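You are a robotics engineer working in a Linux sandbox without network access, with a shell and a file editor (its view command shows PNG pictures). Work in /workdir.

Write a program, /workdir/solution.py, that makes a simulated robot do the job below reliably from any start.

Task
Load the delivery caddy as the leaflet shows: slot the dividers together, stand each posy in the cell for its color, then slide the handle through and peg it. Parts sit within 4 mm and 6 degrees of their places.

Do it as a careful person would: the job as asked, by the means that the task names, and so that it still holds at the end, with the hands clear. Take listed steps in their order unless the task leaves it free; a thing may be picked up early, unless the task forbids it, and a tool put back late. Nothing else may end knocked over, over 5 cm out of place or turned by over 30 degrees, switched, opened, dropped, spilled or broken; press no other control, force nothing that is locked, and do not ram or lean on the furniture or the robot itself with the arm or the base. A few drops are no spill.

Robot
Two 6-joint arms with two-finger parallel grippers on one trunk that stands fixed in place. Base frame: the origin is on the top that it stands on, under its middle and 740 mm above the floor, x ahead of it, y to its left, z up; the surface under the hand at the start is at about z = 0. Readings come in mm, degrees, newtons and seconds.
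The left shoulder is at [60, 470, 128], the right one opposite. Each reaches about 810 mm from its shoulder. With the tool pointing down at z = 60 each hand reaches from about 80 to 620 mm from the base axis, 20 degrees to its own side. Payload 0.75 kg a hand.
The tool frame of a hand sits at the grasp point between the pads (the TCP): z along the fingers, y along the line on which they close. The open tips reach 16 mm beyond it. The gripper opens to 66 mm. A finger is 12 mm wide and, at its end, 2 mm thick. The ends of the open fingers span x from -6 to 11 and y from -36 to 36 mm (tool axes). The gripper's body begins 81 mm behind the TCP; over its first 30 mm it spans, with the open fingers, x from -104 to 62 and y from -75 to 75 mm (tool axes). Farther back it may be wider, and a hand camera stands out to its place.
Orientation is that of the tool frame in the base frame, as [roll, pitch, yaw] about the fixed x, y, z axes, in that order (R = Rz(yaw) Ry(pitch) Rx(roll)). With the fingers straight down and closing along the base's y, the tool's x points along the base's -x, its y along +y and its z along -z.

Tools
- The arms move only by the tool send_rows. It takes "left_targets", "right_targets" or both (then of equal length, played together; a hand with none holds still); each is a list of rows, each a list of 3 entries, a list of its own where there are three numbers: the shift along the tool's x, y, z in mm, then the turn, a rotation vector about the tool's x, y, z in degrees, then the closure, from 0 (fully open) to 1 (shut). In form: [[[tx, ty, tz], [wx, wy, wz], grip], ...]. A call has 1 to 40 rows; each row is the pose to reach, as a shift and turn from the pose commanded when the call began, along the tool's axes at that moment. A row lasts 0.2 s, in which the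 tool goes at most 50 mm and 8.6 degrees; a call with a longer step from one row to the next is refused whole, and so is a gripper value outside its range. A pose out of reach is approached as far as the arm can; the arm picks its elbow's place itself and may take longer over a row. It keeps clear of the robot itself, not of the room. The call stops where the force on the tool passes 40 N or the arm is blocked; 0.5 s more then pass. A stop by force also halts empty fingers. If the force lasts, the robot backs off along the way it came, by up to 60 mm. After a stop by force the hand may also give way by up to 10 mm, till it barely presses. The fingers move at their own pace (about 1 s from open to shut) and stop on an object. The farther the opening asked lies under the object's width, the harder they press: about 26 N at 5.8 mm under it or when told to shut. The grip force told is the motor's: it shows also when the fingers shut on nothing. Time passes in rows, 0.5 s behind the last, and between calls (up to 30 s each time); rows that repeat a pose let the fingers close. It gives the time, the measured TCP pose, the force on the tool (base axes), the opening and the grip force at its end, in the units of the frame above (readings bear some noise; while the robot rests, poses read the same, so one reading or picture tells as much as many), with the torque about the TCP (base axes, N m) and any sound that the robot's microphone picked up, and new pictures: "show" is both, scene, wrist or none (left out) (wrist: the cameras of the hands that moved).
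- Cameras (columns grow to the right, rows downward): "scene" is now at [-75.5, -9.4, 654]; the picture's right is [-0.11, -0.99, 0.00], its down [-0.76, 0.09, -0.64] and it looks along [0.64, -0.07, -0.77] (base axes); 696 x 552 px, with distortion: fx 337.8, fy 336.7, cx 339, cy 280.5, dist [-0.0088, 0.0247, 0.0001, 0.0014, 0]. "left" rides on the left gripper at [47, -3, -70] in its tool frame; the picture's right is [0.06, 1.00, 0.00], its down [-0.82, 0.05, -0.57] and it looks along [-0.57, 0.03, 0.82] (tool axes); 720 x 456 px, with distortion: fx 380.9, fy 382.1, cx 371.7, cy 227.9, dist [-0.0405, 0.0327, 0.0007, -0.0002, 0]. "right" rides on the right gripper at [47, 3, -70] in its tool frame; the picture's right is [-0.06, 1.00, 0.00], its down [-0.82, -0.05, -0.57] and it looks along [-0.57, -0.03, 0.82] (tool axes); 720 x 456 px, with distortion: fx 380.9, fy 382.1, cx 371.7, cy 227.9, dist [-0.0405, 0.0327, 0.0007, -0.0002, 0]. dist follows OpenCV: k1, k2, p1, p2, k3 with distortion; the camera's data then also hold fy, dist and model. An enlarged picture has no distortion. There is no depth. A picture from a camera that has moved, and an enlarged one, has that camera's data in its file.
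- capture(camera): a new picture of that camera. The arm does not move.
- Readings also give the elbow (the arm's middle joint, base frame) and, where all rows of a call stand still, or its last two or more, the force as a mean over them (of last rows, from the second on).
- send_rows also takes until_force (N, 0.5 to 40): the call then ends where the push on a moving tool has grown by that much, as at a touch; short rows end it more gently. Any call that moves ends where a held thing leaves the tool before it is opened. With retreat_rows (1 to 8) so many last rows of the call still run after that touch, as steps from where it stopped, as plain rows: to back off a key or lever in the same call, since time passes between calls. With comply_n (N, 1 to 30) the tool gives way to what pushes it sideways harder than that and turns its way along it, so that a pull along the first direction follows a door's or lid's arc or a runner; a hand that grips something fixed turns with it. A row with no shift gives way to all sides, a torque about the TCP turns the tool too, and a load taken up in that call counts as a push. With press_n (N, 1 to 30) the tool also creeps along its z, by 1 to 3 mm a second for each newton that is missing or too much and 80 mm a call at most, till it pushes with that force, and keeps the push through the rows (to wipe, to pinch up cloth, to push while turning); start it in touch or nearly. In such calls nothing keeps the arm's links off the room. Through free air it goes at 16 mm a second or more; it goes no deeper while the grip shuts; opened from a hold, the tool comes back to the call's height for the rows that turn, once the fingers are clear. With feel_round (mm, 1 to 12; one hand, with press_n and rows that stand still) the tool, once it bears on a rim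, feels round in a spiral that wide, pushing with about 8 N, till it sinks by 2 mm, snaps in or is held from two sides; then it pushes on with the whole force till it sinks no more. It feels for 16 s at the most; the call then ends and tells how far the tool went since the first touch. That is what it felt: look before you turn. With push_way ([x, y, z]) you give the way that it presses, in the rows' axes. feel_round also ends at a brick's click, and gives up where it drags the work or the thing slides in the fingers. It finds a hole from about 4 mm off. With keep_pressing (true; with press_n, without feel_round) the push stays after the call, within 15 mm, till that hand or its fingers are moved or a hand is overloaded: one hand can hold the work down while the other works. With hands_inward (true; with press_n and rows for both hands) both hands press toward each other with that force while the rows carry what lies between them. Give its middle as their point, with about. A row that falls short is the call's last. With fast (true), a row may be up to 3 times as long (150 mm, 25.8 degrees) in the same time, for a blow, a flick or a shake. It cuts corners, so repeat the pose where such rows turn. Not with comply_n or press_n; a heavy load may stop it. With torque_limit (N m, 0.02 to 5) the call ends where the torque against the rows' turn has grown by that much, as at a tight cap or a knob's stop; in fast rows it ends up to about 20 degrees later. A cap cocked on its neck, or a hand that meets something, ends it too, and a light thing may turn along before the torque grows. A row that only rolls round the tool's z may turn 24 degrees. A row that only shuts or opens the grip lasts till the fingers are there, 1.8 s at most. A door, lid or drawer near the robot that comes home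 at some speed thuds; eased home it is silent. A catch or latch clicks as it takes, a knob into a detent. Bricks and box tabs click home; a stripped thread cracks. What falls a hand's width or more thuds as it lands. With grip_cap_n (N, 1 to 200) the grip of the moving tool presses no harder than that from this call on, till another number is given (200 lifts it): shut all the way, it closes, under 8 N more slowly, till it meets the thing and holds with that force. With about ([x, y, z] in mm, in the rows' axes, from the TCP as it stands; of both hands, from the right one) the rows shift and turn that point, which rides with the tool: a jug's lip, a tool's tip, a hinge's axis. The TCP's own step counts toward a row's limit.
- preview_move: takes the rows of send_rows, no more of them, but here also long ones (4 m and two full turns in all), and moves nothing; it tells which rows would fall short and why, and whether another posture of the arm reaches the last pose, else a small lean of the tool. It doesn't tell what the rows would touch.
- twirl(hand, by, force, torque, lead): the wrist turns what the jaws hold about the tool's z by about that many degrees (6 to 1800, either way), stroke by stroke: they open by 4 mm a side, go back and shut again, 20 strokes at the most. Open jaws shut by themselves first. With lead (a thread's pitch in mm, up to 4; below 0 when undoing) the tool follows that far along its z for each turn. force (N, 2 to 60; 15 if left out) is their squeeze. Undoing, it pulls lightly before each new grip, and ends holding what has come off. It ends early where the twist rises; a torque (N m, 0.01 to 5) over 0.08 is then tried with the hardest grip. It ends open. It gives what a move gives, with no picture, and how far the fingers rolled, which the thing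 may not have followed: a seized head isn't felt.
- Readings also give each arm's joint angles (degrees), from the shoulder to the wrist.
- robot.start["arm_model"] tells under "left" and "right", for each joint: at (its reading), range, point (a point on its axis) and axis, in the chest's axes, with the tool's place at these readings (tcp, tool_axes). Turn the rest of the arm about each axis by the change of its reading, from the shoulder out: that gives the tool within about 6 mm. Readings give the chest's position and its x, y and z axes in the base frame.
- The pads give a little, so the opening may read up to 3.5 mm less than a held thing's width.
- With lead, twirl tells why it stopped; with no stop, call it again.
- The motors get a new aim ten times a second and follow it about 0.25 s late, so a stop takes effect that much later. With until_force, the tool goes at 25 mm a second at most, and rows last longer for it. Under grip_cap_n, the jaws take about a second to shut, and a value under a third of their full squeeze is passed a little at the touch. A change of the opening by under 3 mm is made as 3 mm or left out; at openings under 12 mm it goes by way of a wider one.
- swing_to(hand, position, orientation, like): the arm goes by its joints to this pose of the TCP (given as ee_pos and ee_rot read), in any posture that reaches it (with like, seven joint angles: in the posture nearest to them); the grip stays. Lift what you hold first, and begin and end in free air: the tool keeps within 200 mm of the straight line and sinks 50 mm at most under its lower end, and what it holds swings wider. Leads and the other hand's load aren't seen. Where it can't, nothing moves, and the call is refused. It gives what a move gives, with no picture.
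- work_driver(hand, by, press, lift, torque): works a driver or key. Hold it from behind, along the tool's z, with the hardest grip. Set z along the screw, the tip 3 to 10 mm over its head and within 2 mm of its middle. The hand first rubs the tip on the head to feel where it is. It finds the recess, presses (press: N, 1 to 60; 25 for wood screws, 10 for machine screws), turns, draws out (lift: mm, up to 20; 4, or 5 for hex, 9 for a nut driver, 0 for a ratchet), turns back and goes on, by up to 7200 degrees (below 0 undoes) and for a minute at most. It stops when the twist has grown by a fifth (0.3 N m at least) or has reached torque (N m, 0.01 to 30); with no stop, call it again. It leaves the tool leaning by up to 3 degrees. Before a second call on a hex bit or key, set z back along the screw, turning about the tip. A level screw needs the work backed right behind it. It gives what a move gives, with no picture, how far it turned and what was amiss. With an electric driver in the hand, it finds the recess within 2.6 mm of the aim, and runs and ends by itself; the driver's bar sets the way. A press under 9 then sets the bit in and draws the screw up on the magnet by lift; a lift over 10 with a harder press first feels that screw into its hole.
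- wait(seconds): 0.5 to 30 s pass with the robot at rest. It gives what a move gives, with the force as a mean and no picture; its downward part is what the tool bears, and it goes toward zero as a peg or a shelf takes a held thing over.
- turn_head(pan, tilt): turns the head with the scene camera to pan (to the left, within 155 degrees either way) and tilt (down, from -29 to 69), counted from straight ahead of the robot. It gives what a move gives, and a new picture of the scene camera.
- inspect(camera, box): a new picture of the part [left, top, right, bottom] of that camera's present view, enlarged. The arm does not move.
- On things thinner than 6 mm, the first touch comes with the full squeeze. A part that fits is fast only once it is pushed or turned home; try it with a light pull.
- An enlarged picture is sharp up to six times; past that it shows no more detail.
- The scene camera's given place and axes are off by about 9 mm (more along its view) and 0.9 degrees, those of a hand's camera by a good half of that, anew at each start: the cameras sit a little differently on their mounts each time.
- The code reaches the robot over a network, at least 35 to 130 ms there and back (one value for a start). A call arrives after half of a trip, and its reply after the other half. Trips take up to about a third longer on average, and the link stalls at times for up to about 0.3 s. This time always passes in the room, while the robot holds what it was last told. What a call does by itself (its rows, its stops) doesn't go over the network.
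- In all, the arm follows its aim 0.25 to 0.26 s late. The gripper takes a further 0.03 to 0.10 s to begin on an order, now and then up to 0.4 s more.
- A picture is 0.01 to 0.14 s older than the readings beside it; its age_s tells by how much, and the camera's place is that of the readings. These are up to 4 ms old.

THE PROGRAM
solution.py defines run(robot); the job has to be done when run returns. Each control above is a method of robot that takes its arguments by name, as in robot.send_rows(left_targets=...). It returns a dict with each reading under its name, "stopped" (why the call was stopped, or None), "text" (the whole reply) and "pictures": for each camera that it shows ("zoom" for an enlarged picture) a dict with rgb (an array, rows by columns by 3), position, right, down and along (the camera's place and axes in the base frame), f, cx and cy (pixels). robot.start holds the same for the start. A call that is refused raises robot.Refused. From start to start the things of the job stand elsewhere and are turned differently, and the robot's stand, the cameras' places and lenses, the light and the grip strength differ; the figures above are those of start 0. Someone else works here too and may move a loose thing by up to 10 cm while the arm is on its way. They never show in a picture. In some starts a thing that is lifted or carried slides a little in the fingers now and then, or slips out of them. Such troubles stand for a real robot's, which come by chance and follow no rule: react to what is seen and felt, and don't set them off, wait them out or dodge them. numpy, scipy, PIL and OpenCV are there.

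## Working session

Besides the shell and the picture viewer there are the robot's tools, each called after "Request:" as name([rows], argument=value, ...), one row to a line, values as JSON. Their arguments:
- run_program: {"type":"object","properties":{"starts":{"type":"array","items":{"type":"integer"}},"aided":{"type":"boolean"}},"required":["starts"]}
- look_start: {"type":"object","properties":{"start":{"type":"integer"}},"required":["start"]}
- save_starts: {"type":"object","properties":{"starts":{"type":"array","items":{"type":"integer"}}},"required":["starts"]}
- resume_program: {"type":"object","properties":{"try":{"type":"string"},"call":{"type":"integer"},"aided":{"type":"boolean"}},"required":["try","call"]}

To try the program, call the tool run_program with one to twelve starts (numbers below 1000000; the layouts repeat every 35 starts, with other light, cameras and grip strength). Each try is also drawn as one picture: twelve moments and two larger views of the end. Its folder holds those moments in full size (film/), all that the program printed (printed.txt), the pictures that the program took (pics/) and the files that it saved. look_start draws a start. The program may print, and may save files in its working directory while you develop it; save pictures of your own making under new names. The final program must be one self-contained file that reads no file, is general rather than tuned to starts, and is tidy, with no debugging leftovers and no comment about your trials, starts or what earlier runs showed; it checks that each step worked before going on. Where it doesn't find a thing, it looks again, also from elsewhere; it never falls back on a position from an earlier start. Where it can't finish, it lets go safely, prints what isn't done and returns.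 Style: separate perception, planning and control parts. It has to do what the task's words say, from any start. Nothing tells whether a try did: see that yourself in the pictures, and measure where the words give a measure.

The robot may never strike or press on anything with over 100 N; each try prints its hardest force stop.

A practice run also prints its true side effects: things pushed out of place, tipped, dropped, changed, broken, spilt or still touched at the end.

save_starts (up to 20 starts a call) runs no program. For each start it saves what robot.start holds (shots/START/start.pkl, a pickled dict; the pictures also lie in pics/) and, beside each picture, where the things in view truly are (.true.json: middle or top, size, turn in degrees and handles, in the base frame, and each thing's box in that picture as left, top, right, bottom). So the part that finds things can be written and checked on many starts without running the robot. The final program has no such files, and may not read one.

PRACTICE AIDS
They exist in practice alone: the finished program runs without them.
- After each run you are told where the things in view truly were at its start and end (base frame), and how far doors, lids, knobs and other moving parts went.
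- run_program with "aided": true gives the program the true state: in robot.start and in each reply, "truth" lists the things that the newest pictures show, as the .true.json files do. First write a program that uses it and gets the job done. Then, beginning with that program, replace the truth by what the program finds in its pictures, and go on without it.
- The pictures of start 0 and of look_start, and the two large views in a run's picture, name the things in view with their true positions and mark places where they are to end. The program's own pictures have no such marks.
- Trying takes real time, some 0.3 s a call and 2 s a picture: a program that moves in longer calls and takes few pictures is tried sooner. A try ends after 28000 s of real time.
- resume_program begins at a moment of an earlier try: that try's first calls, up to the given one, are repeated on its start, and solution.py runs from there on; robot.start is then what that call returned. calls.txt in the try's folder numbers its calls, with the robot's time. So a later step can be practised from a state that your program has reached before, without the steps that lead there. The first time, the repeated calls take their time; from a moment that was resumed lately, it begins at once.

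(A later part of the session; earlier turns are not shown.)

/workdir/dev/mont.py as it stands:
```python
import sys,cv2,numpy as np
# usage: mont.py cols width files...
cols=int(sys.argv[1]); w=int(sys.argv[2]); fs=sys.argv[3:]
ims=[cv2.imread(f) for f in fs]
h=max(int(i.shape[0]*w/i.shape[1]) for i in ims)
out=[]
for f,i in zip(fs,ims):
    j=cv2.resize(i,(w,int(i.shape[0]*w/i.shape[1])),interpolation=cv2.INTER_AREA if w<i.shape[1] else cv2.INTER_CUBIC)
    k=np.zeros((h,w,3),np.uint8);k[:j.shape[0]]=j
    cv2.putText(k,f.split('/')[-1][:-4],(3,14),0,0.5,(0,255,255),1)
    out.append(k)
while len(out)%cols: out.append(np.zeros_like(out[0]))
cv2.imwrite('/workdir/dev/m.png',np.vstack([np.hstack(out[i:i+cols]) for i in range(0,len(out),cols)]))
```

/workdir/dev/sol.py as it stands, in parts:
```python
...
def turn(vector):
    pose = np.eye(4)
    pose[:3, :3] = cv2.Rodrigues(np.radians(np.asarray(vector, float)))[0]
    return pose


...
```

```bash
cd /workdir/dev; cat > meas.py <<'EOF'
"""lines: start  caddy x y yaw | long x y yaw | 3 shorts x y yaw | 8 posies x y | bar x y yaw | 2 pegs x y"""
import sys,numpy as np
COL='pink white purple yellow yellow pink white purple'.split()
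CELLS=[(c,(i-1.5)*63,y) for row,y in (('yellow pink white purple',31.5),('pink white purple yellow',-31.5)) for i,c in enumerate(row.split())]
for l in sys.stdin:
    v=list(map(float,l.replace('|',' ').split())); n=int(v[0]); c=np.array(v[1:3]); yaw=v[3]-180*(v[3]>0); a=np.radians(yaw)
    R=np.array([[np.cos(a),np.sin(a)],[-np.sin(a),np.cos(a)]]); loc=lambda p:R@(np.array(p[:2])-c); turn=lambda t,w:abs((t-yaw-w+90)%180-90)
    D=np.reshape(v[4:16],(4,3)); P=np.reshape(v[16:32],(8,2)); B=v[32:35]; G=np.reshape(v[35:39],(2,2)); N=np.linalg.norm
    div=[N(loc(D[0]))]+[N(p-(x,0)) for p,x in zip(sorted(map(loc,D[1:]),key=lambda p:p[0]),(-63,0,63))]
    best=[min((N(loc(p)-(x,y)),i) for i,(k,x,y) in enumerate(CELLS) if k==col) for p,col in zip(P,COL)]
    peg=[N(p-(x,0)) for p,x in zip(sorted(map(loc,G),key=lambda p:p[0]),(-146,146))]
    ang=max([turn(D[0,2],0),turn(B[2],0)]+[turn(d[2],90) for d in D[1:]]); worst=max(div+peg+[b[0] for b in best]+[N(loc(B))])
    print(n,f'div {max(div):.1f} posy {max(best)[0]:.1f} bar {N(loc(B)):.1f} peg {max(peg):.1f} turn {ang:.0f}','OK' if worst<4 and ang<6 and len({b[1] for b in best})==8 else 'BAD',' bar x',loc(B)[0].round(1))
EOF
python3 meas.py <<'EOF'
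2007 304 1 -103|303 1 77|289 -61 -14 319 62 -13 304 1 -14|341 24 328 -36 313 -99 356 85 250 -83 296 100 282 39 266 -23|304 -1 -104|339 140 270 -142
2008 341 19 -101|341 19 79|353 81 -11 342 18 -11 329 -44 -11|377 43 316 56 305 -7 390 106 293 -69 330 118 368 -19 353 -80|341 17 -101|369 160 314 -126
2009 343 122 95|342 122 -85|337 186 5 348 59 5 342 122 5|304 213 310 153 314 88 319 25 366 218 371 155 377 93 381 31|343 121 95|355 -23 331 266
2010 342 67 -93|342 66 -93|339 3 -3 343 67 -3 346 130 -3|375 97 373 33 368 -30 379 158 306 -27 315 163 312 101 309 38|342 65 -93|335 -80 349 211
2011 390 24 78|390 24 -102|377 -38 -12 403 87 -12 390 25 -12|427 49 414 -11 353 0 442 110 340 -61 379 124 367 61 402 -73|389 23 78|358 -119 419 166
2012 319 -4 -87|319 -4 -87|322 -67 3 319 -3 3 316 60 3|283 90 353 -34 355 -97 346 92 293 -100 350 30 286 26 289 -37|320 -6 -87|326 -150 312 140
2013 341 58 -90|341 57 -90|342 121 0 341 58 0 341 -6 0|373 90 374 26 375 -37 373 152 310 -36 310 153 310 89 310 26|341 57 -90|341 -88 342 202
2014 354 84 -86|354 84 -86|353 85 4 350 147 4 358 21 4|383 117 390 56 325 51 379 181 330 -13 316 176 320 114 394 -8|354 84 -86|344 229 364 -61
2015 383 67 -95|383 68 -95|389 132 -5 384 68 -5 377 4 -5|416 96 354 101 349 39 422 159 343 -23 360 164 413 33 406 -30|382 66 85|369 -78 395 211
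2016 322 15 -92|322 15 -92|320 -49 -1 323 78 -2 321 14 -2|294 111 353 -18 288 -15 287 -80 356 109 354 46 292 46 350 -78|322 14 -91|318 -131 325 159
2017 327 20 -92|327 20 -92|325 -43 -2 330 83 -2 327 19 -2|299 117 357 -11 294 -10 294 -73 363 114 361 50 297 52 356 -77|327 19 -92|333 164 321 -126
2018 332 81 -95|332 81 85|332 81 -5 338 144 -5 327 18 -5|366 110 360 47 299 53 292 -8 372 171 308 178 304 114 353 -15|331 81 -95|318 -64 345 225
EOF
```

```text
2007 div 1.0 posy 2.3 bar 2.0 peg 3.9 turn 1 OK  bar x 1.9
2008 div 1.4 posy 2.3 bar 2.0 peg 2.3 turn 0 OK  bar x 2.0
2009 div 1.3 posy 2.6 bar 1.0 peg 1.6 turn 0 OK  bar x 1.0
2010 div 1.1 posy 1.8 bar 2.0 peg 1.9 turn 0 OK  bar x 2.0
2011 div 1.4 posy 2.4 bar 1.4 peg 1.7 turn 0 OK  bar x 1.2
2012 div 1.1 posy 1.5 bar 2.2 peg 1.9 turn 0 OK  bar x 2.0
2013 div 1.0 posy 2.5 bar 1.0 peg 2.2 turn 0 OK  bar x 1.0
2014 div 1.4 posy 2.7 bar 0.0 peg 0.7 turn 0 OK  bar x 0.0
2015 div 2.3 posy 1.4 bar 1.4 peg 1.6 turn 0 OK  bar x 1.1
2016 div 1.4 posy 2.5 bar 1.0 peg 2.8 turn 1 OK  bar x 1.0
2017 div 1.0 posy 1.8 bar 1.0 peg 2.1 turn 0 OK  bar x 1.0
2018 div 0.6 posy 2.4 bar 1.0 peg 1.5 turn 0 OK  bar x 0.1
```

View /workdir/runs/031_start2018/film.png

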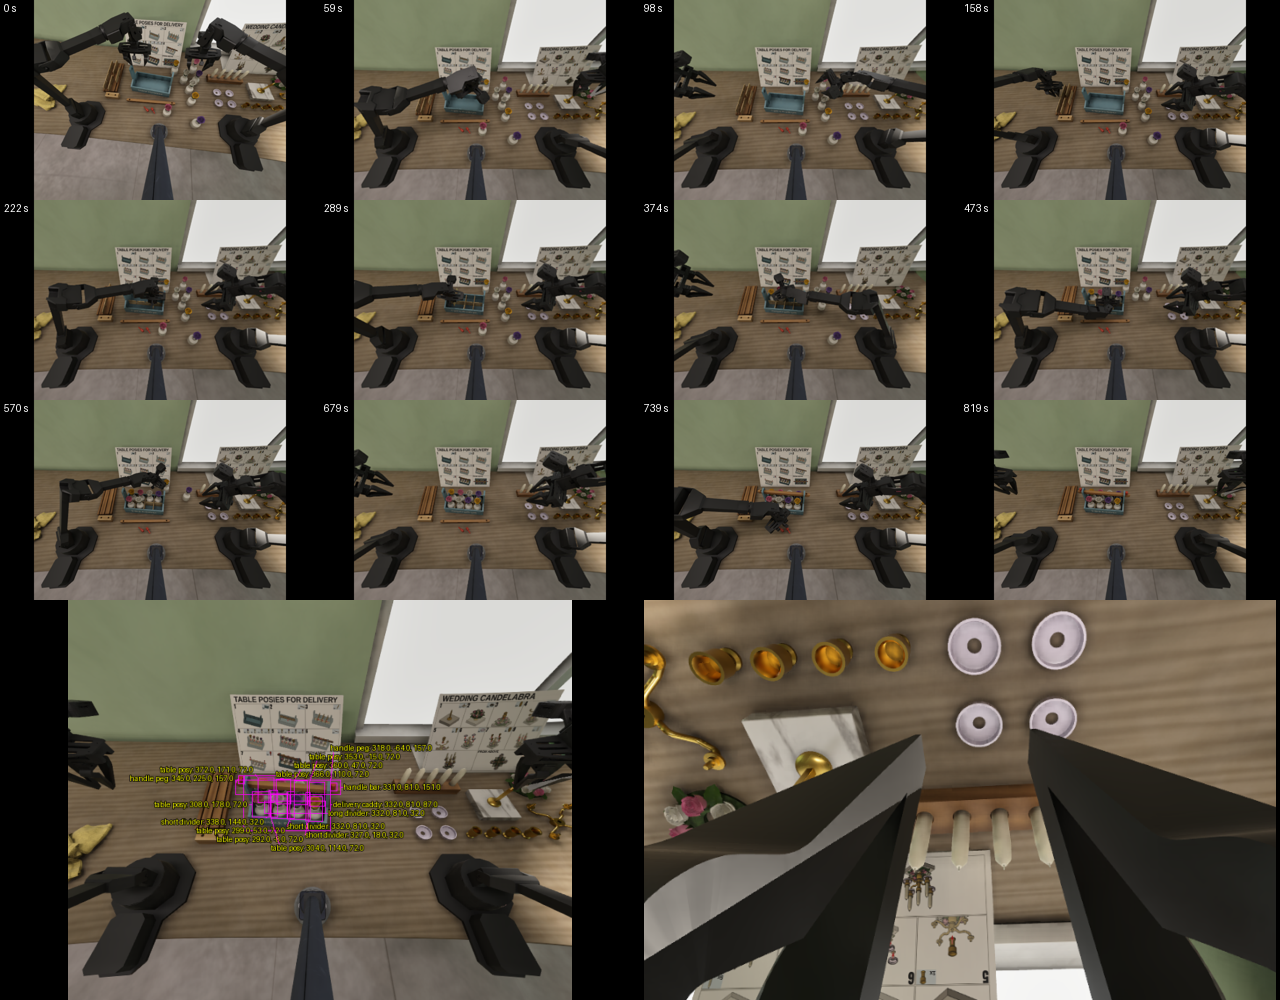

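```bash
cd /workdir; for r in 031_start2012 031_start2013 027_start425 027_start429; do echo $r; python3 - $r <<'EOF'
import sys
L=[l.split() for l in open(f'/workdir/runs/{sys.argv[1]}/calls.txt') if l[0].isdigit()]
s=''
for a,b in list(zip(L,L[1:]))[-165:-60]:
    s+= 'i' if b[3]=='inspect' else ' c' if b[3]=='capture' else f' {b[0]}:{float(b[1])-float(a[1]):.1f}'
print(s)
EOF
done
```

```text
031_start2012
 404:1.6 405:14.0 406:2.8ii c 410:1.9 411:1.1 412:0.9 413:1.0 414:1.5ii c 418:1.7 419:0.8 420:1.4 421:1.6ii c 425:6.2iii 429:5.6ii c 433:1.4 434:1.2 435:1.4 436:1.2 437:7.9iii 441:3.4iii 445:1.3 446:1.2 447:1.2 448:4.0 449:4.0 450:1.0 451:1.0 c ciiiiiiiii 463:1.4 464:1.2 465:0.8 466:1.2 467:1.0iii 471:1.5 472:2.6 473:2.4 474:2.4iii 478:1.5 479:1.0 480:1.2 481:1.0iii 485:1.7 486:1.2 487:1.8 488:1.6iii 492:8.9 493:4.2ii c 497:1.5 498:1.6 499:1.4 500:1.2 501:6.3i ci 505:1.5 506:0.9 507:1.0 508:0.8
031_start2013
 429:1.2 430:1.8 431:1.6 432:13.1 433:5.0ii c 437:1.4 438:1.2 439:0.8 440:1.2 441:1.6ii c 445:1.4 446:0.7 447:1.4 448:1.6ii c 452:5.7iii 456:17.7ii c 460:1.5 461:1.2 462:0.8 463:0.8 464:0.8 465:1.6 466:1.0 467:10.6i ci 471:1.8 472:1.0 473:1.2 474:1.5 475:4.9 ci c 479:1.6 480:1.4 481:1.3 482:1.4 483:8.1i ci 487:1.5 488:1.2 489:1.2 490:4.0 491:4.0 492:0.8 493:1.0 c ciiiiiii ci 505:1.4 506:1.3 507:1.1 508:1.0i ci 512:1.3 513:2.8 514:2.4 515:2.6i ci 519:1.5 520:1.0 521:1.2 522:1.0i ci 526:1.6 527:1.1 528:1.2 529:1.6iii 533:5.9
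027_start425
 452:2.5 453:1.2 454:1.7 455:2.8 456:4.7 457:3.0ii c 461:1.4 462:1.3 463:0.9 464:0.8 465:1.4 466:1.3 467:8.2iii 471:1.4 472:1.3 473:1.2 474:1.1iii 478:1.6 479:2.6 480:2.4 481:2.5iii 485:1.6 486:1.0 487:1.3 488:4.0 489:4.1 490:0.8 491:1.1 492:1.8 493:1.8 494:2.1 495:0.8 496:1.1 497:1.0 c ciiiiiiiii 509:4.2iii 513:1.7 514:1.2 515:1.0 516:1.2 517:1.1iii 521:1.8 522:2.8 523:2.4 524:2.5iii 528:1.7 529:1.0 530:1.3 531:1.0ii c 535:1.8 536:1.2 537:2.6 538:1.6ii c 542:4.4 543:5.5ii c 547:2.2 548:2.8 549:1.6 550:2.1 551:7.6i ci 555:1.5 556:1.3
027_start429
i c 437:5.9iii 441:14.3ii c 445:1.4 446:1.2 447:0.8 448:1.6 449:1.0 450:11.7i ci 454:1.8 455:1.2 456:2.5 457:1.5 458:4.7ii c 462:1.3 463:1.2 464:1.4 465:1.2 466:8.5i ci 470:1.2 471:1.2 472:1.2 473:4.0 474:4.0 475:1.0 476:1.2 c ciiiiiii ci 488:1.3 489:1.2 490:0.8 491:1.2 492:1.0i ci 496:1.4 497:2.6 498:2.4 499:2.6i ci 503:1.6 504:1.0 505:1.2 506:1.0i ci 510:1.6 511:1.2 512:1.3 513:1.6i ci 517:11.1 518:4.4ii c 522:1.4 523:1.2 524:0.8 525:0.8 526:0.9 527:0.9 528:1.6 529:1.0 530:9.0 531:1.0i ci 535:1.4 536:1.0 537:0.8 538:1.0i
```

```bash
cd /workdir; cat > solution.py <<'EOF'
import numpy as np, cv2
def run(robot):
    r=robot.capture(camera='scene'); tr=r['truth']; c=next(t for t in tr if 'caddy' in t['name']); b=next(t for t in tr if 'bar' in t['name'])
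    print(c['centre'],c['yaw'],{k:v for k,v in b.items() if k!='box'}); print({k:v for k,v in robot.start.items() if 'force' in k or 'opening' in k or 'joint' in k})
    a=np.radians(c['yaw']); ax=np.array([np.cos(a),np.sin(a),0]); C=np.array(c['centre'])*[1,1,0]+[0,0,152]
    eye=C+ax*136*np.sign((np.array(b['centre'])-C)@ax); ims=[]
    for cam in ('scene','left','right'):
        p=robot.capture(camera=cam)['pictures'][cam]; d=eye-p['position']; z=d@p['along']; u,v=p['cx']+p['f']*(d@p['right'])/z,p['cy']+p['f']*(d@p['down'])/z
        H,W=np.shape(p['rgb'])[:2]; w,h=W/10,H/10; u,v=np.clip(u,w,W-w),np.clip(v,h,H-h)
        im=robot.inspect(camera=cam,box=[int(u-w),int(v-h),int(u+w),int(v+h)])['pictures']['zoom']['rgb']; ims.append(cv2.resize(np.asarray(im),(520,380)))
    im=np.hstack(ims); cv2.imwrite('jam.png',cv2.convertScaleAbs(im,alpha=1.4)[...,::-1])
EOF
```

```text
(no output)
```

Request:
resume_program(try="031_start2012", call=447, aided=true)

```text
start 2012: the program ran to its end; ended at 629 s after 7 calls; force stops 0; side effects: cd bar is still touched; picture: runs/032_start2012/film.png
truly, at the start (base frame, mm): delivery caddy middle [319.0, 1.0, 87.0], turned -87.0 degrees; long divider middle [350.0, 281.0, 28.0], turned 0.0 degrees; short divider middle [275.0, 245.0, 28.0], turned 0.0 degrees; short divider middle [425.0, 245.0, 28.0], turned 0.0 degrees; short divider middle [350.0, 209.0, 28.0], turned 0.0 degrees; table posy middle [227.0, -358.0, 62.0], turned -71.0 degrees; table posy middle [116.0, -9.0, 62.0], turned -96.0 degrees; table posy middle [405.0, -337.0, 62.0], turned 89.0 degrees; table posy middle [242.0, -186.0, 62.0], turned -176.0 degrees; table posy middle [115.0, -243.0, 62.0], turned 175.0 degrees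; table posy middle [347.0, -204.0, 62.0], turned -51.0 degrees; table posy middle [131.0, -331.0, 62.0], turned -91.0 degrees; table posy middle [579.0, -295.0, 62.0], turned 42.0 degrees; handle bar middle [182.0, -33.0, 9.0], turned -88.0 degrees; handle peg middle [100.0, 310.0, 8.0], turned 168.0 degrees; handle peg middle [227.0, 332.0, 8.0], turned 6.0 degrees
truly, at the end (base frame, mm): delivery caddy middle [319.0, -4.0, 87.0], turned -87.0 degrees; long divider middle [319.0, -3.0, 32.0], turned -87.0 degrees; short divider middle [322.0, -67.0, 32.0], turned 3.0 degrees; short divider middle [319.0, -3.0, 32.0], turned 3.0 degrees; short divider middle [316.0, 60.0, 32.0], turned 3.0 degrees; table posy middle [283.0, 91.0, 72.0], turned -127.0 degrees; table posy middle [353.0, -34.0, 72.0], turned -113.0 degrees; table posy middle [355.0, -96.0, 72.0], turned 62.0 degrees; table posy middle [346.0, 92.0, 72.0], turned -173.0 degrees; table posy middle [293.0, -99.0, 72.0], turned 129.0 degrees; table posy middle [350.0, 30.0, 72.0], turned -39.0 degrees; table posy middle [286.0, 26.0, 72.0], turned 131.0 degrees; table posy middle [289.0, -36.0, 72.0], turned 46.0 degrees; handle bar middle [304.0, 300.0, 146.0], turned -87.0 degrees; handle peg middle [100.0, 310.0, 8.0], turned 168.0 degrees; handle peg middle [227.0, 332.0, 8.0], turned 6.0 degrees
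[319.0, -3.0, 87.0] -87.0 {'name': 'handle bar', 'centre': [304.0, 300.0, 146.0], 'size': [336.0, 18.0, 18.0], 'yaw': -87.0, 'tilt': 1, 'foot_top_z': [132.0, 159.0]}
{'left_wrist_force': [3.7, 14.2, -0.3], 'left_opening': 17.4, 'left_grasp_force': 21.4, 'left_joint angles': [-27.3, -12.9, 0.0, 127.2, 35.6, 87.9, -124.0], 'right_wrist_force': [0.4, 1.1, 0.5], 'right_opening': 51.6, 'right_grasp_force': 0.0, 'right_joint angles': [38.2, -42.8, 0.0, 114.7, 17.7, 75.2, -28.2], "left joints allow a turn about the tool's z of": [50.0, -290.0]}
```

Request:
resume_program(try="031_start2013", call=489, aided=true)

```text
start 2013: the program ran to its end; ended at 687 s after 7 calls; force stops 0; side effects: cd bar is still touched; picture: runs/033_start2013/film.png
truly, at the start (base frame, mm): delivery caddy middle [338.0, 60.0, 87.0], turned -89.0 degrees; long divider middle [400.0, 381.0, 28.0], turned 0.0 degrees; short divider middle [325.0, 345.0, 28.0], turned 0.0 degrees; short divider middle [475.0, 345.0, 28.0], turned 0.0 degrees; short divider middle [400.0, 309.0, 28.0], turned 0.0 degrees; table posy middle [268.0, -223.0, 62.0], turned -84.0 degrees; table posy middle [635.0, -230.0, 62.0], turned 167.0 degrees; table posy middle [107.0, -247.0, 62.0], turned -162.0 degrees; table posy middle [160.0, 145.0, 62.0], turned 33.0 degrees; table posy middle [303.0, -306.0, 62.0], turned -68.0 degrees; table posy middle [419.0, -225.0, 62.0], turned 56.0 degrees; table posy middle [525.0, -182.0, 62.0], turned 169.0 degrees; table posy middle [457.0, 5.0, 62.0], turned -5.0 degrees; handle bar middle [231.0, 77.0, 9.0], turned -90.0 degrees; handle peg middle [290.0, 268.0, 8.0], turned 128.0 degrees; handle peg middle [406.0, 443.0, 8.0], turned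 -51.0 degrees
truly, at the end (base frame, mm): delivery caddy middle [341.0, 58.0, 87.0], turned -90.0 degrees; long divider middle [341.0, 58.0, 32.0], turned -90.0 degrees; short divider middle [342.0, 121.0, 32.0], turned 0.0 degrees; short divider middle [341.0, 58.0, 32.0], turned 0.0 degrees; short divider middle [341.0, -6.0, 32.0], turned 0.0 degrees; table posy middle [373.0, 90.0, 72.0], turned -41.0 degrees; table posy middle [374.0, 26.0, 72.0], turned 145.0 degrees; table posy middle [375.0, -37.0, 72.0], turned -141.0 degrees; table posy middle [373.0, 153.0, 72.0], turned -6.0 degrees; table posy middle [310.0, -36.0, 72.0], turned -47.0 degrees; table posy middle [310.0, 153.0, 72.0], turned 119.0 degrees; table posy middle [310.0, 90.0, 72.0], turned -136.0 degrees; table posy middle [310.0, 26.0, 72.0], turned -94.0 degrees; handle bar middle [341.0, 362.0, 147.0], turned -89.0 degrees; handle peg middle [177.0, -23.0, 8.0], turned 135.0 degrees; handle peg middle [406.0, 443.0, 8.0], turned -51.0 degrees
[341.0, 58.0, 87.0] -90.0 {'name': 'handle bar', 'centre': [341.0, 362.0, 147.0], 'size': [336.0, 18.0, 18.0], 'yaw': -89.0, 'tilt': 1, 'foot_top_z': [134.0, 160.0]}
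{'left_wrist_force': [3.6, 13.9, 0.9], 'left_opening': 17.8, 'left_grasp_force': 22.2, 'left_joint angles': [-21.9, -8.3, 0.0, 114.9, 16.6, 82.9, 63.6], 'right_wrist_force': [0.0, 0.8, 1.7], 'right_opening': 52.2, 'right_grasp_force': 0.1, 'right_joint angles': [52.5, -39.9, 0.0, 118.0, 10.5, 63.0, -12.4], "left joints allow a turn about the tool's z of": [240.0, -110.0]}
```

```bash
cd /workdir; cp dev/v2_clean.py solution.py; python3 dev/mont.py 1 1560 $(ls runs/03[2-9]*/jam.png)
```

```text
(no output)
```

View /workdir/dev/m.png

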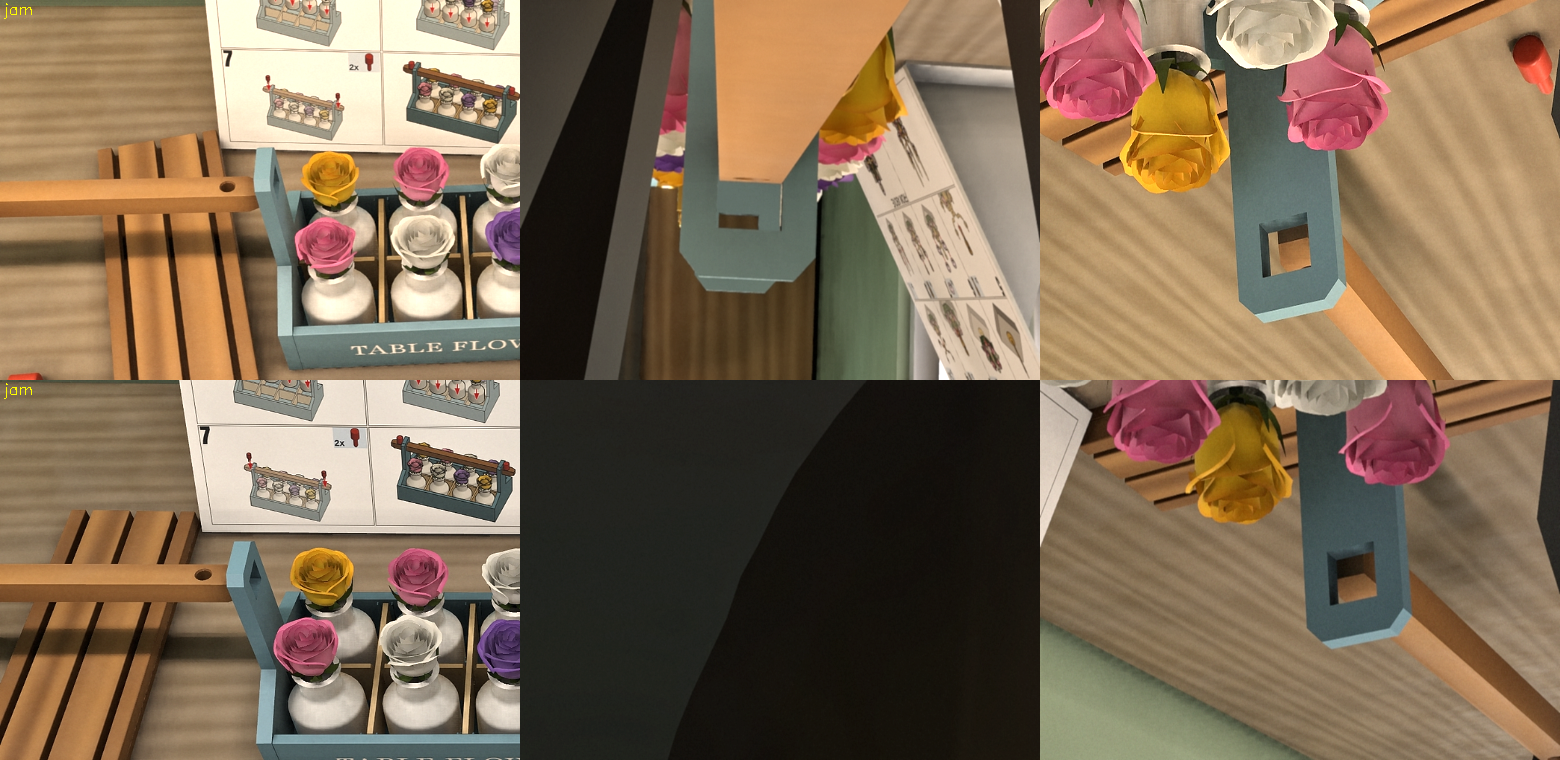

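```bash
cd /workdir; cat > solution.py <<'EOF'
def run(robot):
    def say(r):
        b=next(t for t in robot.capture(camera='scene')['truth'] if 'bar' in t['name'])
        print(r['time_s'],b['centre'],b.get('foot_top_z'),r['left_ee_pos'],r['left_ee_rot'])
    say(robot.start)
    for s in (2,5,20): say(robot.wait(seconds=s))
EOF
ls runs/031_start2013/pics | wc -l; ls runs/031_start2013/pics | tail -3; head -c 600 runs/031_start2013/calls.txt
```

```text
496
630_zoom.png
631_zoom.json
631_zoom.png
1 0.8 s swing_to
2 4.1 s send_rows
3 4.9 s swing_to
4 8.9 s send_rows
5 10.0 s turn_head
6 10.1 s inspect
7 10.2 s inspect
8 10.3 s inspect
9 10.4 s inspect
10 10.5 s inspect
11 10.6 s inspect
12 13.7 s inspect
13 26.2 s send_rows
14 27.0 s send_rows
15 27.1 s capture
16 35.0 s send_rows
17 35.8 s send_rows
18 35.9 s capture
19 44.8 s send_rows
20 48.2 s send_rows
21 49.0 s send_rows
22 49.0 s capture
23 57.9 s send_rows
24 60.3 s send_rows
25 61.2 s send_rows
26 61.2 s capture
27 65.8 s send_rows
28 66.6 s send_rows
29 66.6 s capture
30 70.6 s send_rows
31 71.3 s send_rows
32 71.4 s capture
3
```

Request:
resume_program(try="031_start2013", call=486, aided=true)

```text
start 2013: the program ran to its end; ended at 711 s after 7 calls; force stops 0; side effects: cd bar is still touched; picture: runs/034_start2013/film.png
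truly, at the start (base frame, mm): delivery caddy middle [338.0, 60.0, 87.0], turned -89.0 degrees; long divider middle [400.0, 381.0, 28.0], turned 0.0 degrees; short divider middle [325.0, 345.0, 28.0], turned 0.0 degrees; short divider middle [475.0, 345.0, 28.0], turned 0.0 degrees; short divider middle [400.0, 309.0, 28.0], turned 0.0 degrees; table posy middle [268.0, -223.0, 62.0], turned -84.0 degrees; table posy middle [635.0, -230.0, 62.0], turned 167.0 degrees; table posy middle [107.0, -247.0, 62.0], turned -162.0 degrees; table posy middle [160.0, 145.0, 62.0], turned 33.0 degrees; table posy middle [303.0, -306.0, 62.0], turned -68.0 degrees; table posy middle [419.0, -225.0, 62.0], turned 56.0 degrees; table posy middle [525.0, -182.0, 62.0], turned 169.0 degrees; table posy middle [457.0, 5.0, 62.0], turned -5.0 degrees; handle bar middle [231.0, 77.0, 9.0], turned -90.0 degrees; handle peg middle [290.0, 268.0, 8.0], turned 128.0 degrees; handle peg middle [406.0, 443.0, 8.0], turned -51.0 degrees
truly, at the end (base frame, mm): delivery caddy middle [341.0, 59.0, 87.0], turned -90.0 degrees; long divider middle [341.0, 59.0, 32.0], turned -90.0 degrees; short divider middle [341.0, 123.0, 32.0], turned 0.0 degrees; short divider middle [341.0, 59.0, 32.0], turned 0.0 degrees; short divider middle [341.0, -5.0, 32.0], turned 0.0 degrees; table posy middle [373.0, 91.0, 72.0], turned -41.0 degrees; table posy middle [374.0, 27.0, 72.0], turned 145.0 degrees; table posy middle [375.0, -35.0, 72.0], turned -140.0 degrees; table posy middle [373.0, 154.0, 72.0], turned -6.0 degrees; table posy middle [310.0, -34.0, 72.0], turned -47.0 degrees; table posy middle [310.0, 155.0, 72.0], turned 119.0 degrees; table posy middle [310.0, 91.0, 72.0], turned -136.0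 degrees; table posy middle [309.0, 27.0, 72.0], turned -94.0 degrees; handle bar middle [340.0, 388.0, 125.0], turned -89.0 degrees; handle peg middle [177.0, -23.0, 8.0], turned 135.0 degrees; handle peg middle [406.0, 443.0, 8.0], turned -51.0 degrees
682.3 [341.0, 388.0, 127.0] [93.0, 162.0] [335.9, 543.1, 159.8] [178.4, -12.5, -92.0]
685.0 [341.0, 388.0, 127.0] [92.0, 161.0] [335.8, 543.1, 159.3] [178.4, -12.5, -92.0]
690.6 [340.0, 388.0, 126.0] [92.0, 161.0] [335.3, 543.2, 158.7] [178.4, -12.6, -91.9]
711.3 [340.0, 388.0, 125.0] [90.0, 160.0] [335.4, 543.3, 158.3] [178.4, -12.6, -91.9]
```

Request:
resume_program(try="031_start2013", call=488, aided=true)

```text
start 2013: the program ran to its end; ended at 714 s after 7 calls; force stops 0; side effects: cd bar is still touched; picture: runs/035_start2013/film.png
truly, at the start (base frame, mm): delivery caddy middle [338.0, 60.0, 87.0], turned -89.0 degrees; long divider middle [400.0, 381.0, 28.0], turned 0.0 degrees; short divider middle [325.0, 345.0, 28.0], turned 0.0 degrees; short divider middle [475.0, 345.0, 28.0], turned 0.0 degrees; short divider middle [400.0, 309.0, 28.0], turned 0.0 degrees; table posy middle [268.0, -223.0, 62.0], turned -84.0 degrees; table posy middle [635.0, -230.0, 62.0], turned 167.0 degrees; table posy middle [107.0, -247.0, 62.0], turned -162.0 degrees; table posy middle [160.0, 145.0, 62.0], turned 33.0 degrees; table posy middle [303.0, -306.0, 62.0], turned -68.0 degrees; table posy middle [419.0, -225.0, 62.0], turned 56.0 degrees; table posy middle [525.0, -182.0, 62.0], turned 169.0 degrees; table posy middle [457.0, 5.0, 62.0], turned -5.0 degrees; handle bar middle [231.0, 77.0, 9.0], turned -90.0 degrees; handle peg middle [290.0, 268.0, 8.0], turned 128.0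 degrees; handle peg middle [406.0, 443.0, 8.0], turned -51.0 degrees
truly, at the end (base frame, mm): delivery caddy middle [341.0, 59.0, 87.0], turned -90.0 degrees; long divider middle [341.0, 59.0, 32.0], turned -90.0 degrees; short divider middle [341.0, 123.0, 32.0], turned 0.0 degrees; short divider middle [341.0, 59.0, 32.0], turned 0.0 degrees; short divider middle [341.0, -5.0, 32.0], turned 0.0 degrees; table posy middle [373.0, 91.0, 72.0], turned -41.0 degrees; table posy middle [374.0, 27.0, 72.0], turned 145.0 degrees; table posy middle [375.0, -35.0, 72.0], turned -140.0 degrees; table posy middle [373.0, 154.0, 72.0], turned -6.0 degrees; table posy middle [310.0, -34.0, 72.0], turned -47.0 degrees; table posy middle [310.0, 155.0, 72.0], turned 119.0 degrees; table posy middle [310.0, 91.0, 72.0], turned -136.0 degrees; table posy middle [309.0, 27.0, 72.0], turned -94.0 degrees; handle bar middle [340.0, 367.0, 148.0], turned -89.0 degrees; handle peg middle [177.0, -23.0, 8.0], turned 135.0 degrees; handle peg middle [406.0, 443.0, 8.0], turned -51.0 degrees
685.0 [341.0, 369.0, 148.0] [135.0, 161.0] [334.8, 526.5, 159.5] [178.0, -19.9, -91.3]
687.7 [341.0, 369.0, 148.0] [134.0, 161.0] [334.5, 526.1, 159.3] [178.0, -19.9, -91.3]
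693.3 [340.0, 368.0, 147.0] [134.0, 161.0] [334.3, 525.8, 159.6] [178.1, -19.9, -91.4]
714.0 [340.0, 367.0, 148.0] [133.0, 162.0] [333.9, 524.8, 160.5] [178.4, -19.8, -91.5]
```

```bash
cd /workdir; cp dev/v2_clean.py solution.py; md5sum solution.py
```

```text
07a6a38d53f1bcf59708aee1a450d4b2  solution.py
```

```bash
cd /workdir; cat > solution.py <<'EOF'
def run(robot):
    def say(r):
        b=next(t for t in robot.capture(camera='scene')['truth'] if 'bar' in t['name'])
        print(r['time_s'],b['centre'],b.get('foot_top_z'),r['left_ee_pos'],r['left_ee_rot'])
    say(robot.start)
    for s in (2,10): say(robot.wait(seconds=s))
EOF
```

```text
(no output)
```

Request:
resume_program(try="031_start2012", call=441, aided=true)

```text
start 2012: the program ran to its end; ended at 638 s after 5 calls; force stops 0; side effects: cd bar is still touched; picture: runs/036_start2012/film.png
truly, at the start (base frame, mm): delivery caddy middle [319.0, 1.0, 87.0], turned -87.0 degrees; long divider middle [350.0, 281.0, 28.0], turned 0.0 degrees; short divider middle [275.0, 245.0, 28.0], turned 0.0 degrees; short divider middle [425.0, 245.0, 28.0], turned 0.0 degrees; short divider middle [350.0, 209.0, 28.0], turned 0.0 degrees; table posy middle [227.0, -358.0, 62.0], turned -71.0 degrees; table posy middle [116.0, -9.0, 62.0], turned -96.0 degrees; table posy middle [405.0, -337.0, 62.0], turned 89.0 degrees; table posy middle [242.0, -186.0, 62.0], turned -176.0 degrees; table posy middle [115.0, -243.0, 62.0], turned 175.0 degrees; table posy middle [347.0, -204.0, 62.0], turned -51.0 degrees; table posy middle [131.0, -331.0, 62.0], turned -91.0 degrees; table posy middle [579.0, -295.0, 62.0], turned 42.0 degrees; handle bar middle [182.0, -33.0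, 9.0], turned -88.0 degrees; handle peg middle [100.0, 310.0, 8.0], turned 168.0 degrees; handle peg middle [227.0, 332.0, 8.0], turned 6.0 degrees
truly, at the end (base frame, mm): delivery caddy middle [319.0, 0.0, 87.0], turned -87.0 degrees; long divider middle [319.0, 0.0, 32.0], turned -87.0 degrees; short divider middle [322.0, -63.0, 32.0], turned 3.0 degrees; short divider middle [319.0, 1.0, 32.0], turned 3.0 degrees; short divider middle [316.0, 64.0, 32.0], turned 3.0 degrees; table posy middle [282.0, 94.0, 72.0], turned -127.0 degrees; table posy middle [352.0, -30.0, 72.0], turned -113.0 degrees; table posy middle [355.0, -92.0, 72.0], turned 62.0 degrees; table posy middle [345.0, 96.0, 72.0], turned -173.0 degrees; table posy middle [293.0, -95.0, 72.0], turned 129.0 degrees; table posy middle [350.0, 34.0, 72.0], turned -39.0 degrees; table posy middle [285.0, 30.0, 72.0], turned 131.0 degrees; table posy middle [289.0, -33.0, 72.0], turned 46.0 degrees; handle bar middle [303.0, 328.0, 138.0], turned -87.0 degrees; handle peg middle [100.0, 310.0, 8.0], turned 168.0 degrees; handle peg middle [227.0, 332.0, 8.0], turned 6.0 degrees
624.5 [303.0, 328.0, 139.0] [118.0, 161.0] [293.8, 487.2, 161.9] [-177.5, 37.7, 92.1]
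627.2 [303.0, 328.0, 138.0] [116.0, 161.0] [293.9, 487.4, 161.7] [-177.5, 37.8, 92.1]
637.9 [303.0, 328.0, 138.0] [114.0, 161.0] [294.1, 487.6, 161.5] [-177.4, 37.9, 92.1]
```

Request:
resume_program(try="031_start2012", call=446, aided=true)

```text
start 2012: the program ran to its end; ended at 641 s after 5 calls; force stops 0; side effects: cd bar is still touched; picture: runs/037_start2012/film.png
truly, at the start (base frame, mm): delivery caddy middle [319.0, 1.0, 87.0], turned -87.0 degrees; long divider middle [350.0, 281.0, 28.0], turned 0.0 degrees; short divider middle [275.0, 245.0, 28.0], turned 0.0 degrees; short divider middle [425.0, 245.0, 28.0], turned 0.0 degrees; short divider middle [350.0, 209.0, 28.0], turned 0.0 degrees; table posy middle [227.0, -358.0, 62.0], turned -71.0 degrees; table posy middle [116.0, -9.0, 62.0], turned -96.0 degrees; table posy middle [405.0, -337.0, 62.0], turned 89.0 degrees; table posy middle [242.0, -186.0, 62.0], turned -176.0 degrees; table posy middle [115.0, -243.0, 62.0], turned 175.0 degrees; table posy middle [347.0, -204.0, 62.0], turned -51.0 degrees; table posy middle [131.0, -331.0, 62.0], turned -91.0 degrees; table posy middle [579.0, -295.0, 62.0], turned 42.0 degrees; handle bar middle [182.0, -33.0, 9.0], turned -88.0 degrees; handle peg middle [100.0, 310.0, 8.0], turned 168.0 degrees; handle peg middle [227.0, 332.0, 8.0], turned 6.0 degrees
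truly, at the end (base frame, mm): delivery caddy middle [319.0, 0.0, 87.0], turned -87.0 degrees; long divider middle [319.0, 0.0, 32.0], turned -87.0 degrees; short divider middle [322.0, -63.0, 32.0], turned 3.0 degrees; short divider middle [319.0, 1.0, 32.0], turned 3.0 degrees; short divider middle [316.0, 64.0, 32.0], turned 3.0 degrees; table posy middle [282.0, 94.0, 72.0], turned -127.0 degrees; table posy middle [352.0, -30.0, 72.0], turned -113.0 degrees; table posy middle [355.0, -92.0, 72.0], turned 62.0 degrees; table posy middle [345.0, 96.0, 72.0], turned -173.0 degrees; table posy middle [293.0, -95.0, 72.0], turned 129.0 degrees; table posy middle [350.0, 34.0, 72.0], turned -39.0 degrees; table posy middle [285.0, 30.0, 72.0], turned 131.0 degrees; table posy middle [289.0, -33.0, 72.0], turned 46.0 degrees; handle bar middle [302.0, 308.0, 146.0], turned -87.0 degrees; handle peg middle [100.0, 310.0, 8.0], turned 168.0 degrees; handle peg middle [227.0, 332.0, 8.0], turned 6.0 degrees
627.3 [303.0, 310.0, 147.0] [133.0, 161.0] [293.5, 470.2, 161.6] [-178.2, 42.0, 91.8]
630.0 [303.0, 309.0, 147.0] [132.0, 161.0] [293.4, 469.1, 161.6] [-178.1, 42.0, 91.8]
640.7 [302.0, 308.0, 146.0] [131.0, 161.0] [292.9, 468.5, 161.8] [-178.3, 42.0, 91.7]
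```

```bash
cd /workdir; cp dev/v2_clean.py solution.py; md5sum solution.py; for f in runs/02[0-9]*/out.txt runs/030*/out.txt; do awk -v f=$f '/== the handle/{h=1} h&&/grip .* o 1[678]\./{g=$NF; k=1} h&&k&&/find bar/{sub(/.*find bar/,""); print g, substr(f,6,14), $0; exit}' $f; done | sort -n | awk 'NR<=16 || NR%6==0' | cut -c1-100
```

```text
07a6a38d53f1bcf59708aee1a450d4b2  solution.py
20.6 021_start221/o  q0.96 n619 d [ 1.1  0.3 -0.3 -0.1 -0.1  0.3]  o 72
21.0 025_start362/o  q0.96 n666 d [ 0.3 -0.1 -0.6  0.2 -0.1  0.1]  o 79
22.1 030_start1010/  q0.95 n716 d [-0.7 -0.9  2.1  0.4 -0.4 -0. ]  o 72
22.8 029_start69/ou  q0.93 n684 d [ 0.1  0.1  0.9  0.5 -0.2 -0.5]  o 72
23.0 021_start220/o  q0.97 n633 d [ 0.3 -0.   0.2  0.9  0.3  0.2]  o 75
23.8 021_start232/o  q0.96 n867 d [-0.5 -0.4  0.4 -0.3 -0.5  0.2]  o 79
23.8 022_start248/o  q0.95 n744 d [ 0.  -0.1  1.2 -0.2  0.2 -0.5]  o 82
24.8 021_start226/o  q0.94 n618 d [ 0.8  0.7  0.3 -0.6 -4.  -0.7]  o 72
24.8 030_start1005/  q0.95 n685 d [-0.   0.2  0.2  0.4  0.5 -0.2]  o 76
25.6 021_start234/o  q0.95 n822 d [ 0.2  0.2  0.6 -0.2  0.  -0.1]  o 72
25.6 030_start1003/  q0.95 n757 d [0.4 0.2 0.8 0.7 0.3 0. ]  o 72
26.0 028_start421/o  q0.94 n413 d [-0.7 -0.1  0.6 -0.5  0.3 -0.1]  o 73
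26.9 029_start49/ou  q0.95 n742 d [-1.1  0.1  0.8  0.6  0.1 -0.3]  o 72
27.0 029_start60/ou  q0.97 n559 d [0.  0.2 0.9 0.2 0.3 0.1]  o 75
27.1 024_start318/o  q0.94 n728 d [-0.1 -0.4  0.9 -0.1  0.2 -0.2]  o 87
27.3 024_start325/o  q0.92 n934 d [-0.6 -0.2  0.5 -0.1 -0.4  0.2]  o 75
29.3 022_start237/o  q0.93 n723 d [-0.1  0.4  0.3  0.5 -0.1 -0.2]  o 80
31.8 022_start235/o  q0.93 n477 d [0.2 0.3 0.6 0.2 0.4 0.3]  o 75
32.7 025_start343/o  q0.96 n443 d [-0.1  0.7  0.1 -0.1  0.1 -0. ]  o 76
32.8 029_start62/ou  q0.95 n731 d [-0.2  0.2  0.5  0.6  0.  -0.1]  o 76
32.9 022_start269/o  q0.95 n787 d [-0.8  0.4  0.8  0.  -0.1  0.5]  o 73
33.0 022_start267/o  q0.95 n922 d [-1.  -0.   0.8 -0.4  7.3  0.7]  o 75
33.4 030_start1007/  q0.94 n644 d [ 0.3 -0.   0.9  0.2 -3.9 -0.2]  o 75
```

```bash
cd /workdir; md5sum solution.py dev/v2_clean.py; wc -l solution.py dev/src/*.py; grep -n "def ways_in" -A75 dev/src/g_plan.py
```

```text
07a6a38d53f1bcf59708aee1a450d4b2  solution.py
07a6a38d53f1bcf59708aee1a450d4b2  dev/v2_clean.py
  2110 solution.py
   204 dev/src/a_geometry.py
   128 dev/src/b_kit.py
   138 dev/src/c_robot.py
   215 dev/src/d_vision.py
    47 dev/src/e_calib.py
    67 dev/src/f_detect.py
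   131 dev/src/f_find.py
   203 dev/src/f_scene.py
   406 dev/src/g_plan.py
   249 dev/src/h_control.py
   322 dev/src/i_job.py
  4220 total
52:def ways_in(step, bar):
53-    """The alternative ways to a step's seat: stages of the thing's pose in the caddy's frame. At
54-    some the cameras look; at those with a tolerance it hangs free and is brought that close.
55-    The bar's pose in that frame is given once it is threaded."""
56-    def stage(*offset, look=False, tolerance=None, spin=(0, 0, 0)):
57-        return Stage(step.seat @ shift(offset) @ turn(spin), look, tolerance)
58-
59-    if step.kind == "long divider":     # lowered askew past the posts, then swung in above the ribs
60-        return [[stage(0, 0, 72, spin=Z * skew), stage(0, 0, 52, spin=Z * skew * 0.7, tolerance=1.2),
61-                 stage(0, 0, 51, look=True, tolerance=1.4), stage(0, 0, 35), stage(0, 0, 22, look=True), stage(0, 0, -0.5)]
62-                for skew in (20, -20)]
63-    if step.kind == "short divider":    # one corner dips in and feels for its wall, then the other follows
64-        return [[stage(3 * s, 0, 66, spin=dip), stage(3 * s, 0, 57, spin=dip, tolerance=1.2), stage(2.5 * s, 0, 49, spin=dip),
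65-                 stage(0.3 * s, 0, 47.5, spin=dip, tolerance=1.1), stage(-2 * s, 0, 44, spin=dip),
66-                 stage(-2 * s, 0, 35, spin=dip / 5), stage(0, 0, 30, look=True), stage(0, 0, 14), stage(0, 0, -0.5)]
67-                for s, dip in ((1, -5 * Y), (-1, 5 * Y))]
68-    if step.kind == "posy":
69-        return [[stage(0, 0, 72), stage(0, 0, 52, tolerance=1.5), stage(0, 0, 36),
70-                 stage(0, 0, 3.5, look=True, tolerance=1.2), stage(0, 0, -1)]]
71-    if step.kind == "bar":
72-        ways = [[stage(s * 326, 0, 0), stage(s * 309, 0, 0, tolerance=1.6), stage(s * 292, 0, 0),
73-                 stage(s * 280, 0, 0, look=True), stage(s * 200, 0, 0), stage(s * 130, 0, 0), stage(s * 60, 0, 0, look=True),
74-                 stage(s * 47, 0, 0, tolerance=1.8), stage(s * 30, 0, 0), stage(s * 18, 0, 0, look=True),
75-                 stage(0, 0, 0, tolerance=1.5)] for s in (1, -1)]
76-        if bar is None:
77-            return ways
78-        return [[stage(bar[0, 3], 0, 0)] + [ahead for ahead in ways[int(bar[0, 3] < 0)] if abs(ahead.pose[0, 3]) <= abs(bar[0, 3])]]
79-    side, bar = np.sign(step.seat[0, 3]), HANDLE.seat if bar is None else bar
80-    x, y, z = bar[:3, 3] + PEG_HOLE * side * np.sign(bar[0, 0]) * bar[:3, 0] + 9 * Z - step.seat[:3, 3]
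81-    # With its tip in the hole the peg draws the bar along, so that its head comes down clear of the post.
82-    return [[stage(x + side * 6, y, z + 46), stage(x, y, z + 31, tolerance=1.1), stage(x, y, z + 17),
83-             stage(side * 1.2, y, z + 17, look=True), stage(0, y, z)]]
84-
85-
86-# ======================================================================================
87-# Planning: postures, clearance, routes and the next move
88-# ======================================================================================
89-def strain(q):
90-    """How awkward postures are: 0 for easy ones, infinite where the arm must not go."""
91-    least, low = np.array([[-70, -70, 27, -160, 12, -165], [-40, -25, 50, -100, 30, -135]])
92-    high, most = np.array([[110, 55, 138, 100, 100, 135], [140, 66, 162, 160, 117, 165]])
93-    beyond = np.maximum((low - q) / (low - least), (q - high) / (most - high)).clip(0, None)
94-    return np.where((beyond <= 1).all(-1), 2 * (beyond ** 2).sum(-1), np.inf)
95-
96-
97-def hand_balls(opening):
98-    """Centres, for each opening given, and radii of the balls that stand for a hand."""
99-    balls = np.vstack([FINGERS[1].balls, FINGERS[-1].balls, HAND_BODY.balls])
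100-    sides = np.repeat([0.5, -0.5, 0], [len(FINGERS[1].balls)] * 2 + [len(HAND_BODY.balls)])
101-    return balls[:, :3] + np.multiply.outer(opening, np.outer(sides, Y)), balls[:, 3]
102-
103-
104-def clearance(centres, radii, obstacles, enough=25.0):
105-    """The least gap between each set of balls and the obstacles, counted up to what is enough."""
106-    radii = np.broadcast_to(radii, centres.shape[:-1])
107-    gaps, reach = np.full(radii.shape, enough), radii[..., None] + enough
108-    low, high = (centres - reach).reshape(-1, 3).min(0), (centres + reach).reshape(-1, 3).max(0)
109-    for thing in obstacles:
110-        shape = thing.shape
111-        box = apply(thing.pose, cuboid(*np.c_[shape.low, shape.high].ravel()))
112-        if (box.max(0) > low).all() and (box.min(0) < high).all():
113-            local = (centres - thing.position) @ thing.pose[:3, :3]
114-            near = ((local > shape.low - reach) & (local < shape.high + reach)).all(-1)
115-            gaps[near] = np.minimum(gaps[near], shape.distance(local[near]) - radii[near])
116-    return gaps.min(-1)
117-
118-
119-class Planner:
120-    """Chooses arms, grips and routes in the scene as it was last seen."""
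121-
122-    DETOUR = 3.0                # the price of setting a thing down or handing it over on the way
123-    SLIP = 0.12                 # how far a carried thing may swing in the fingers, in radians
124-    ROOM = np.array([18.0, 20.0, 140.0])    # kept in transit from things, from clutter and from the table
125-
126-    def __init__(self, rig, scene):
127-        self.rig, self.scene, self.random = rig, scene, np.random.default_rng(0)
```

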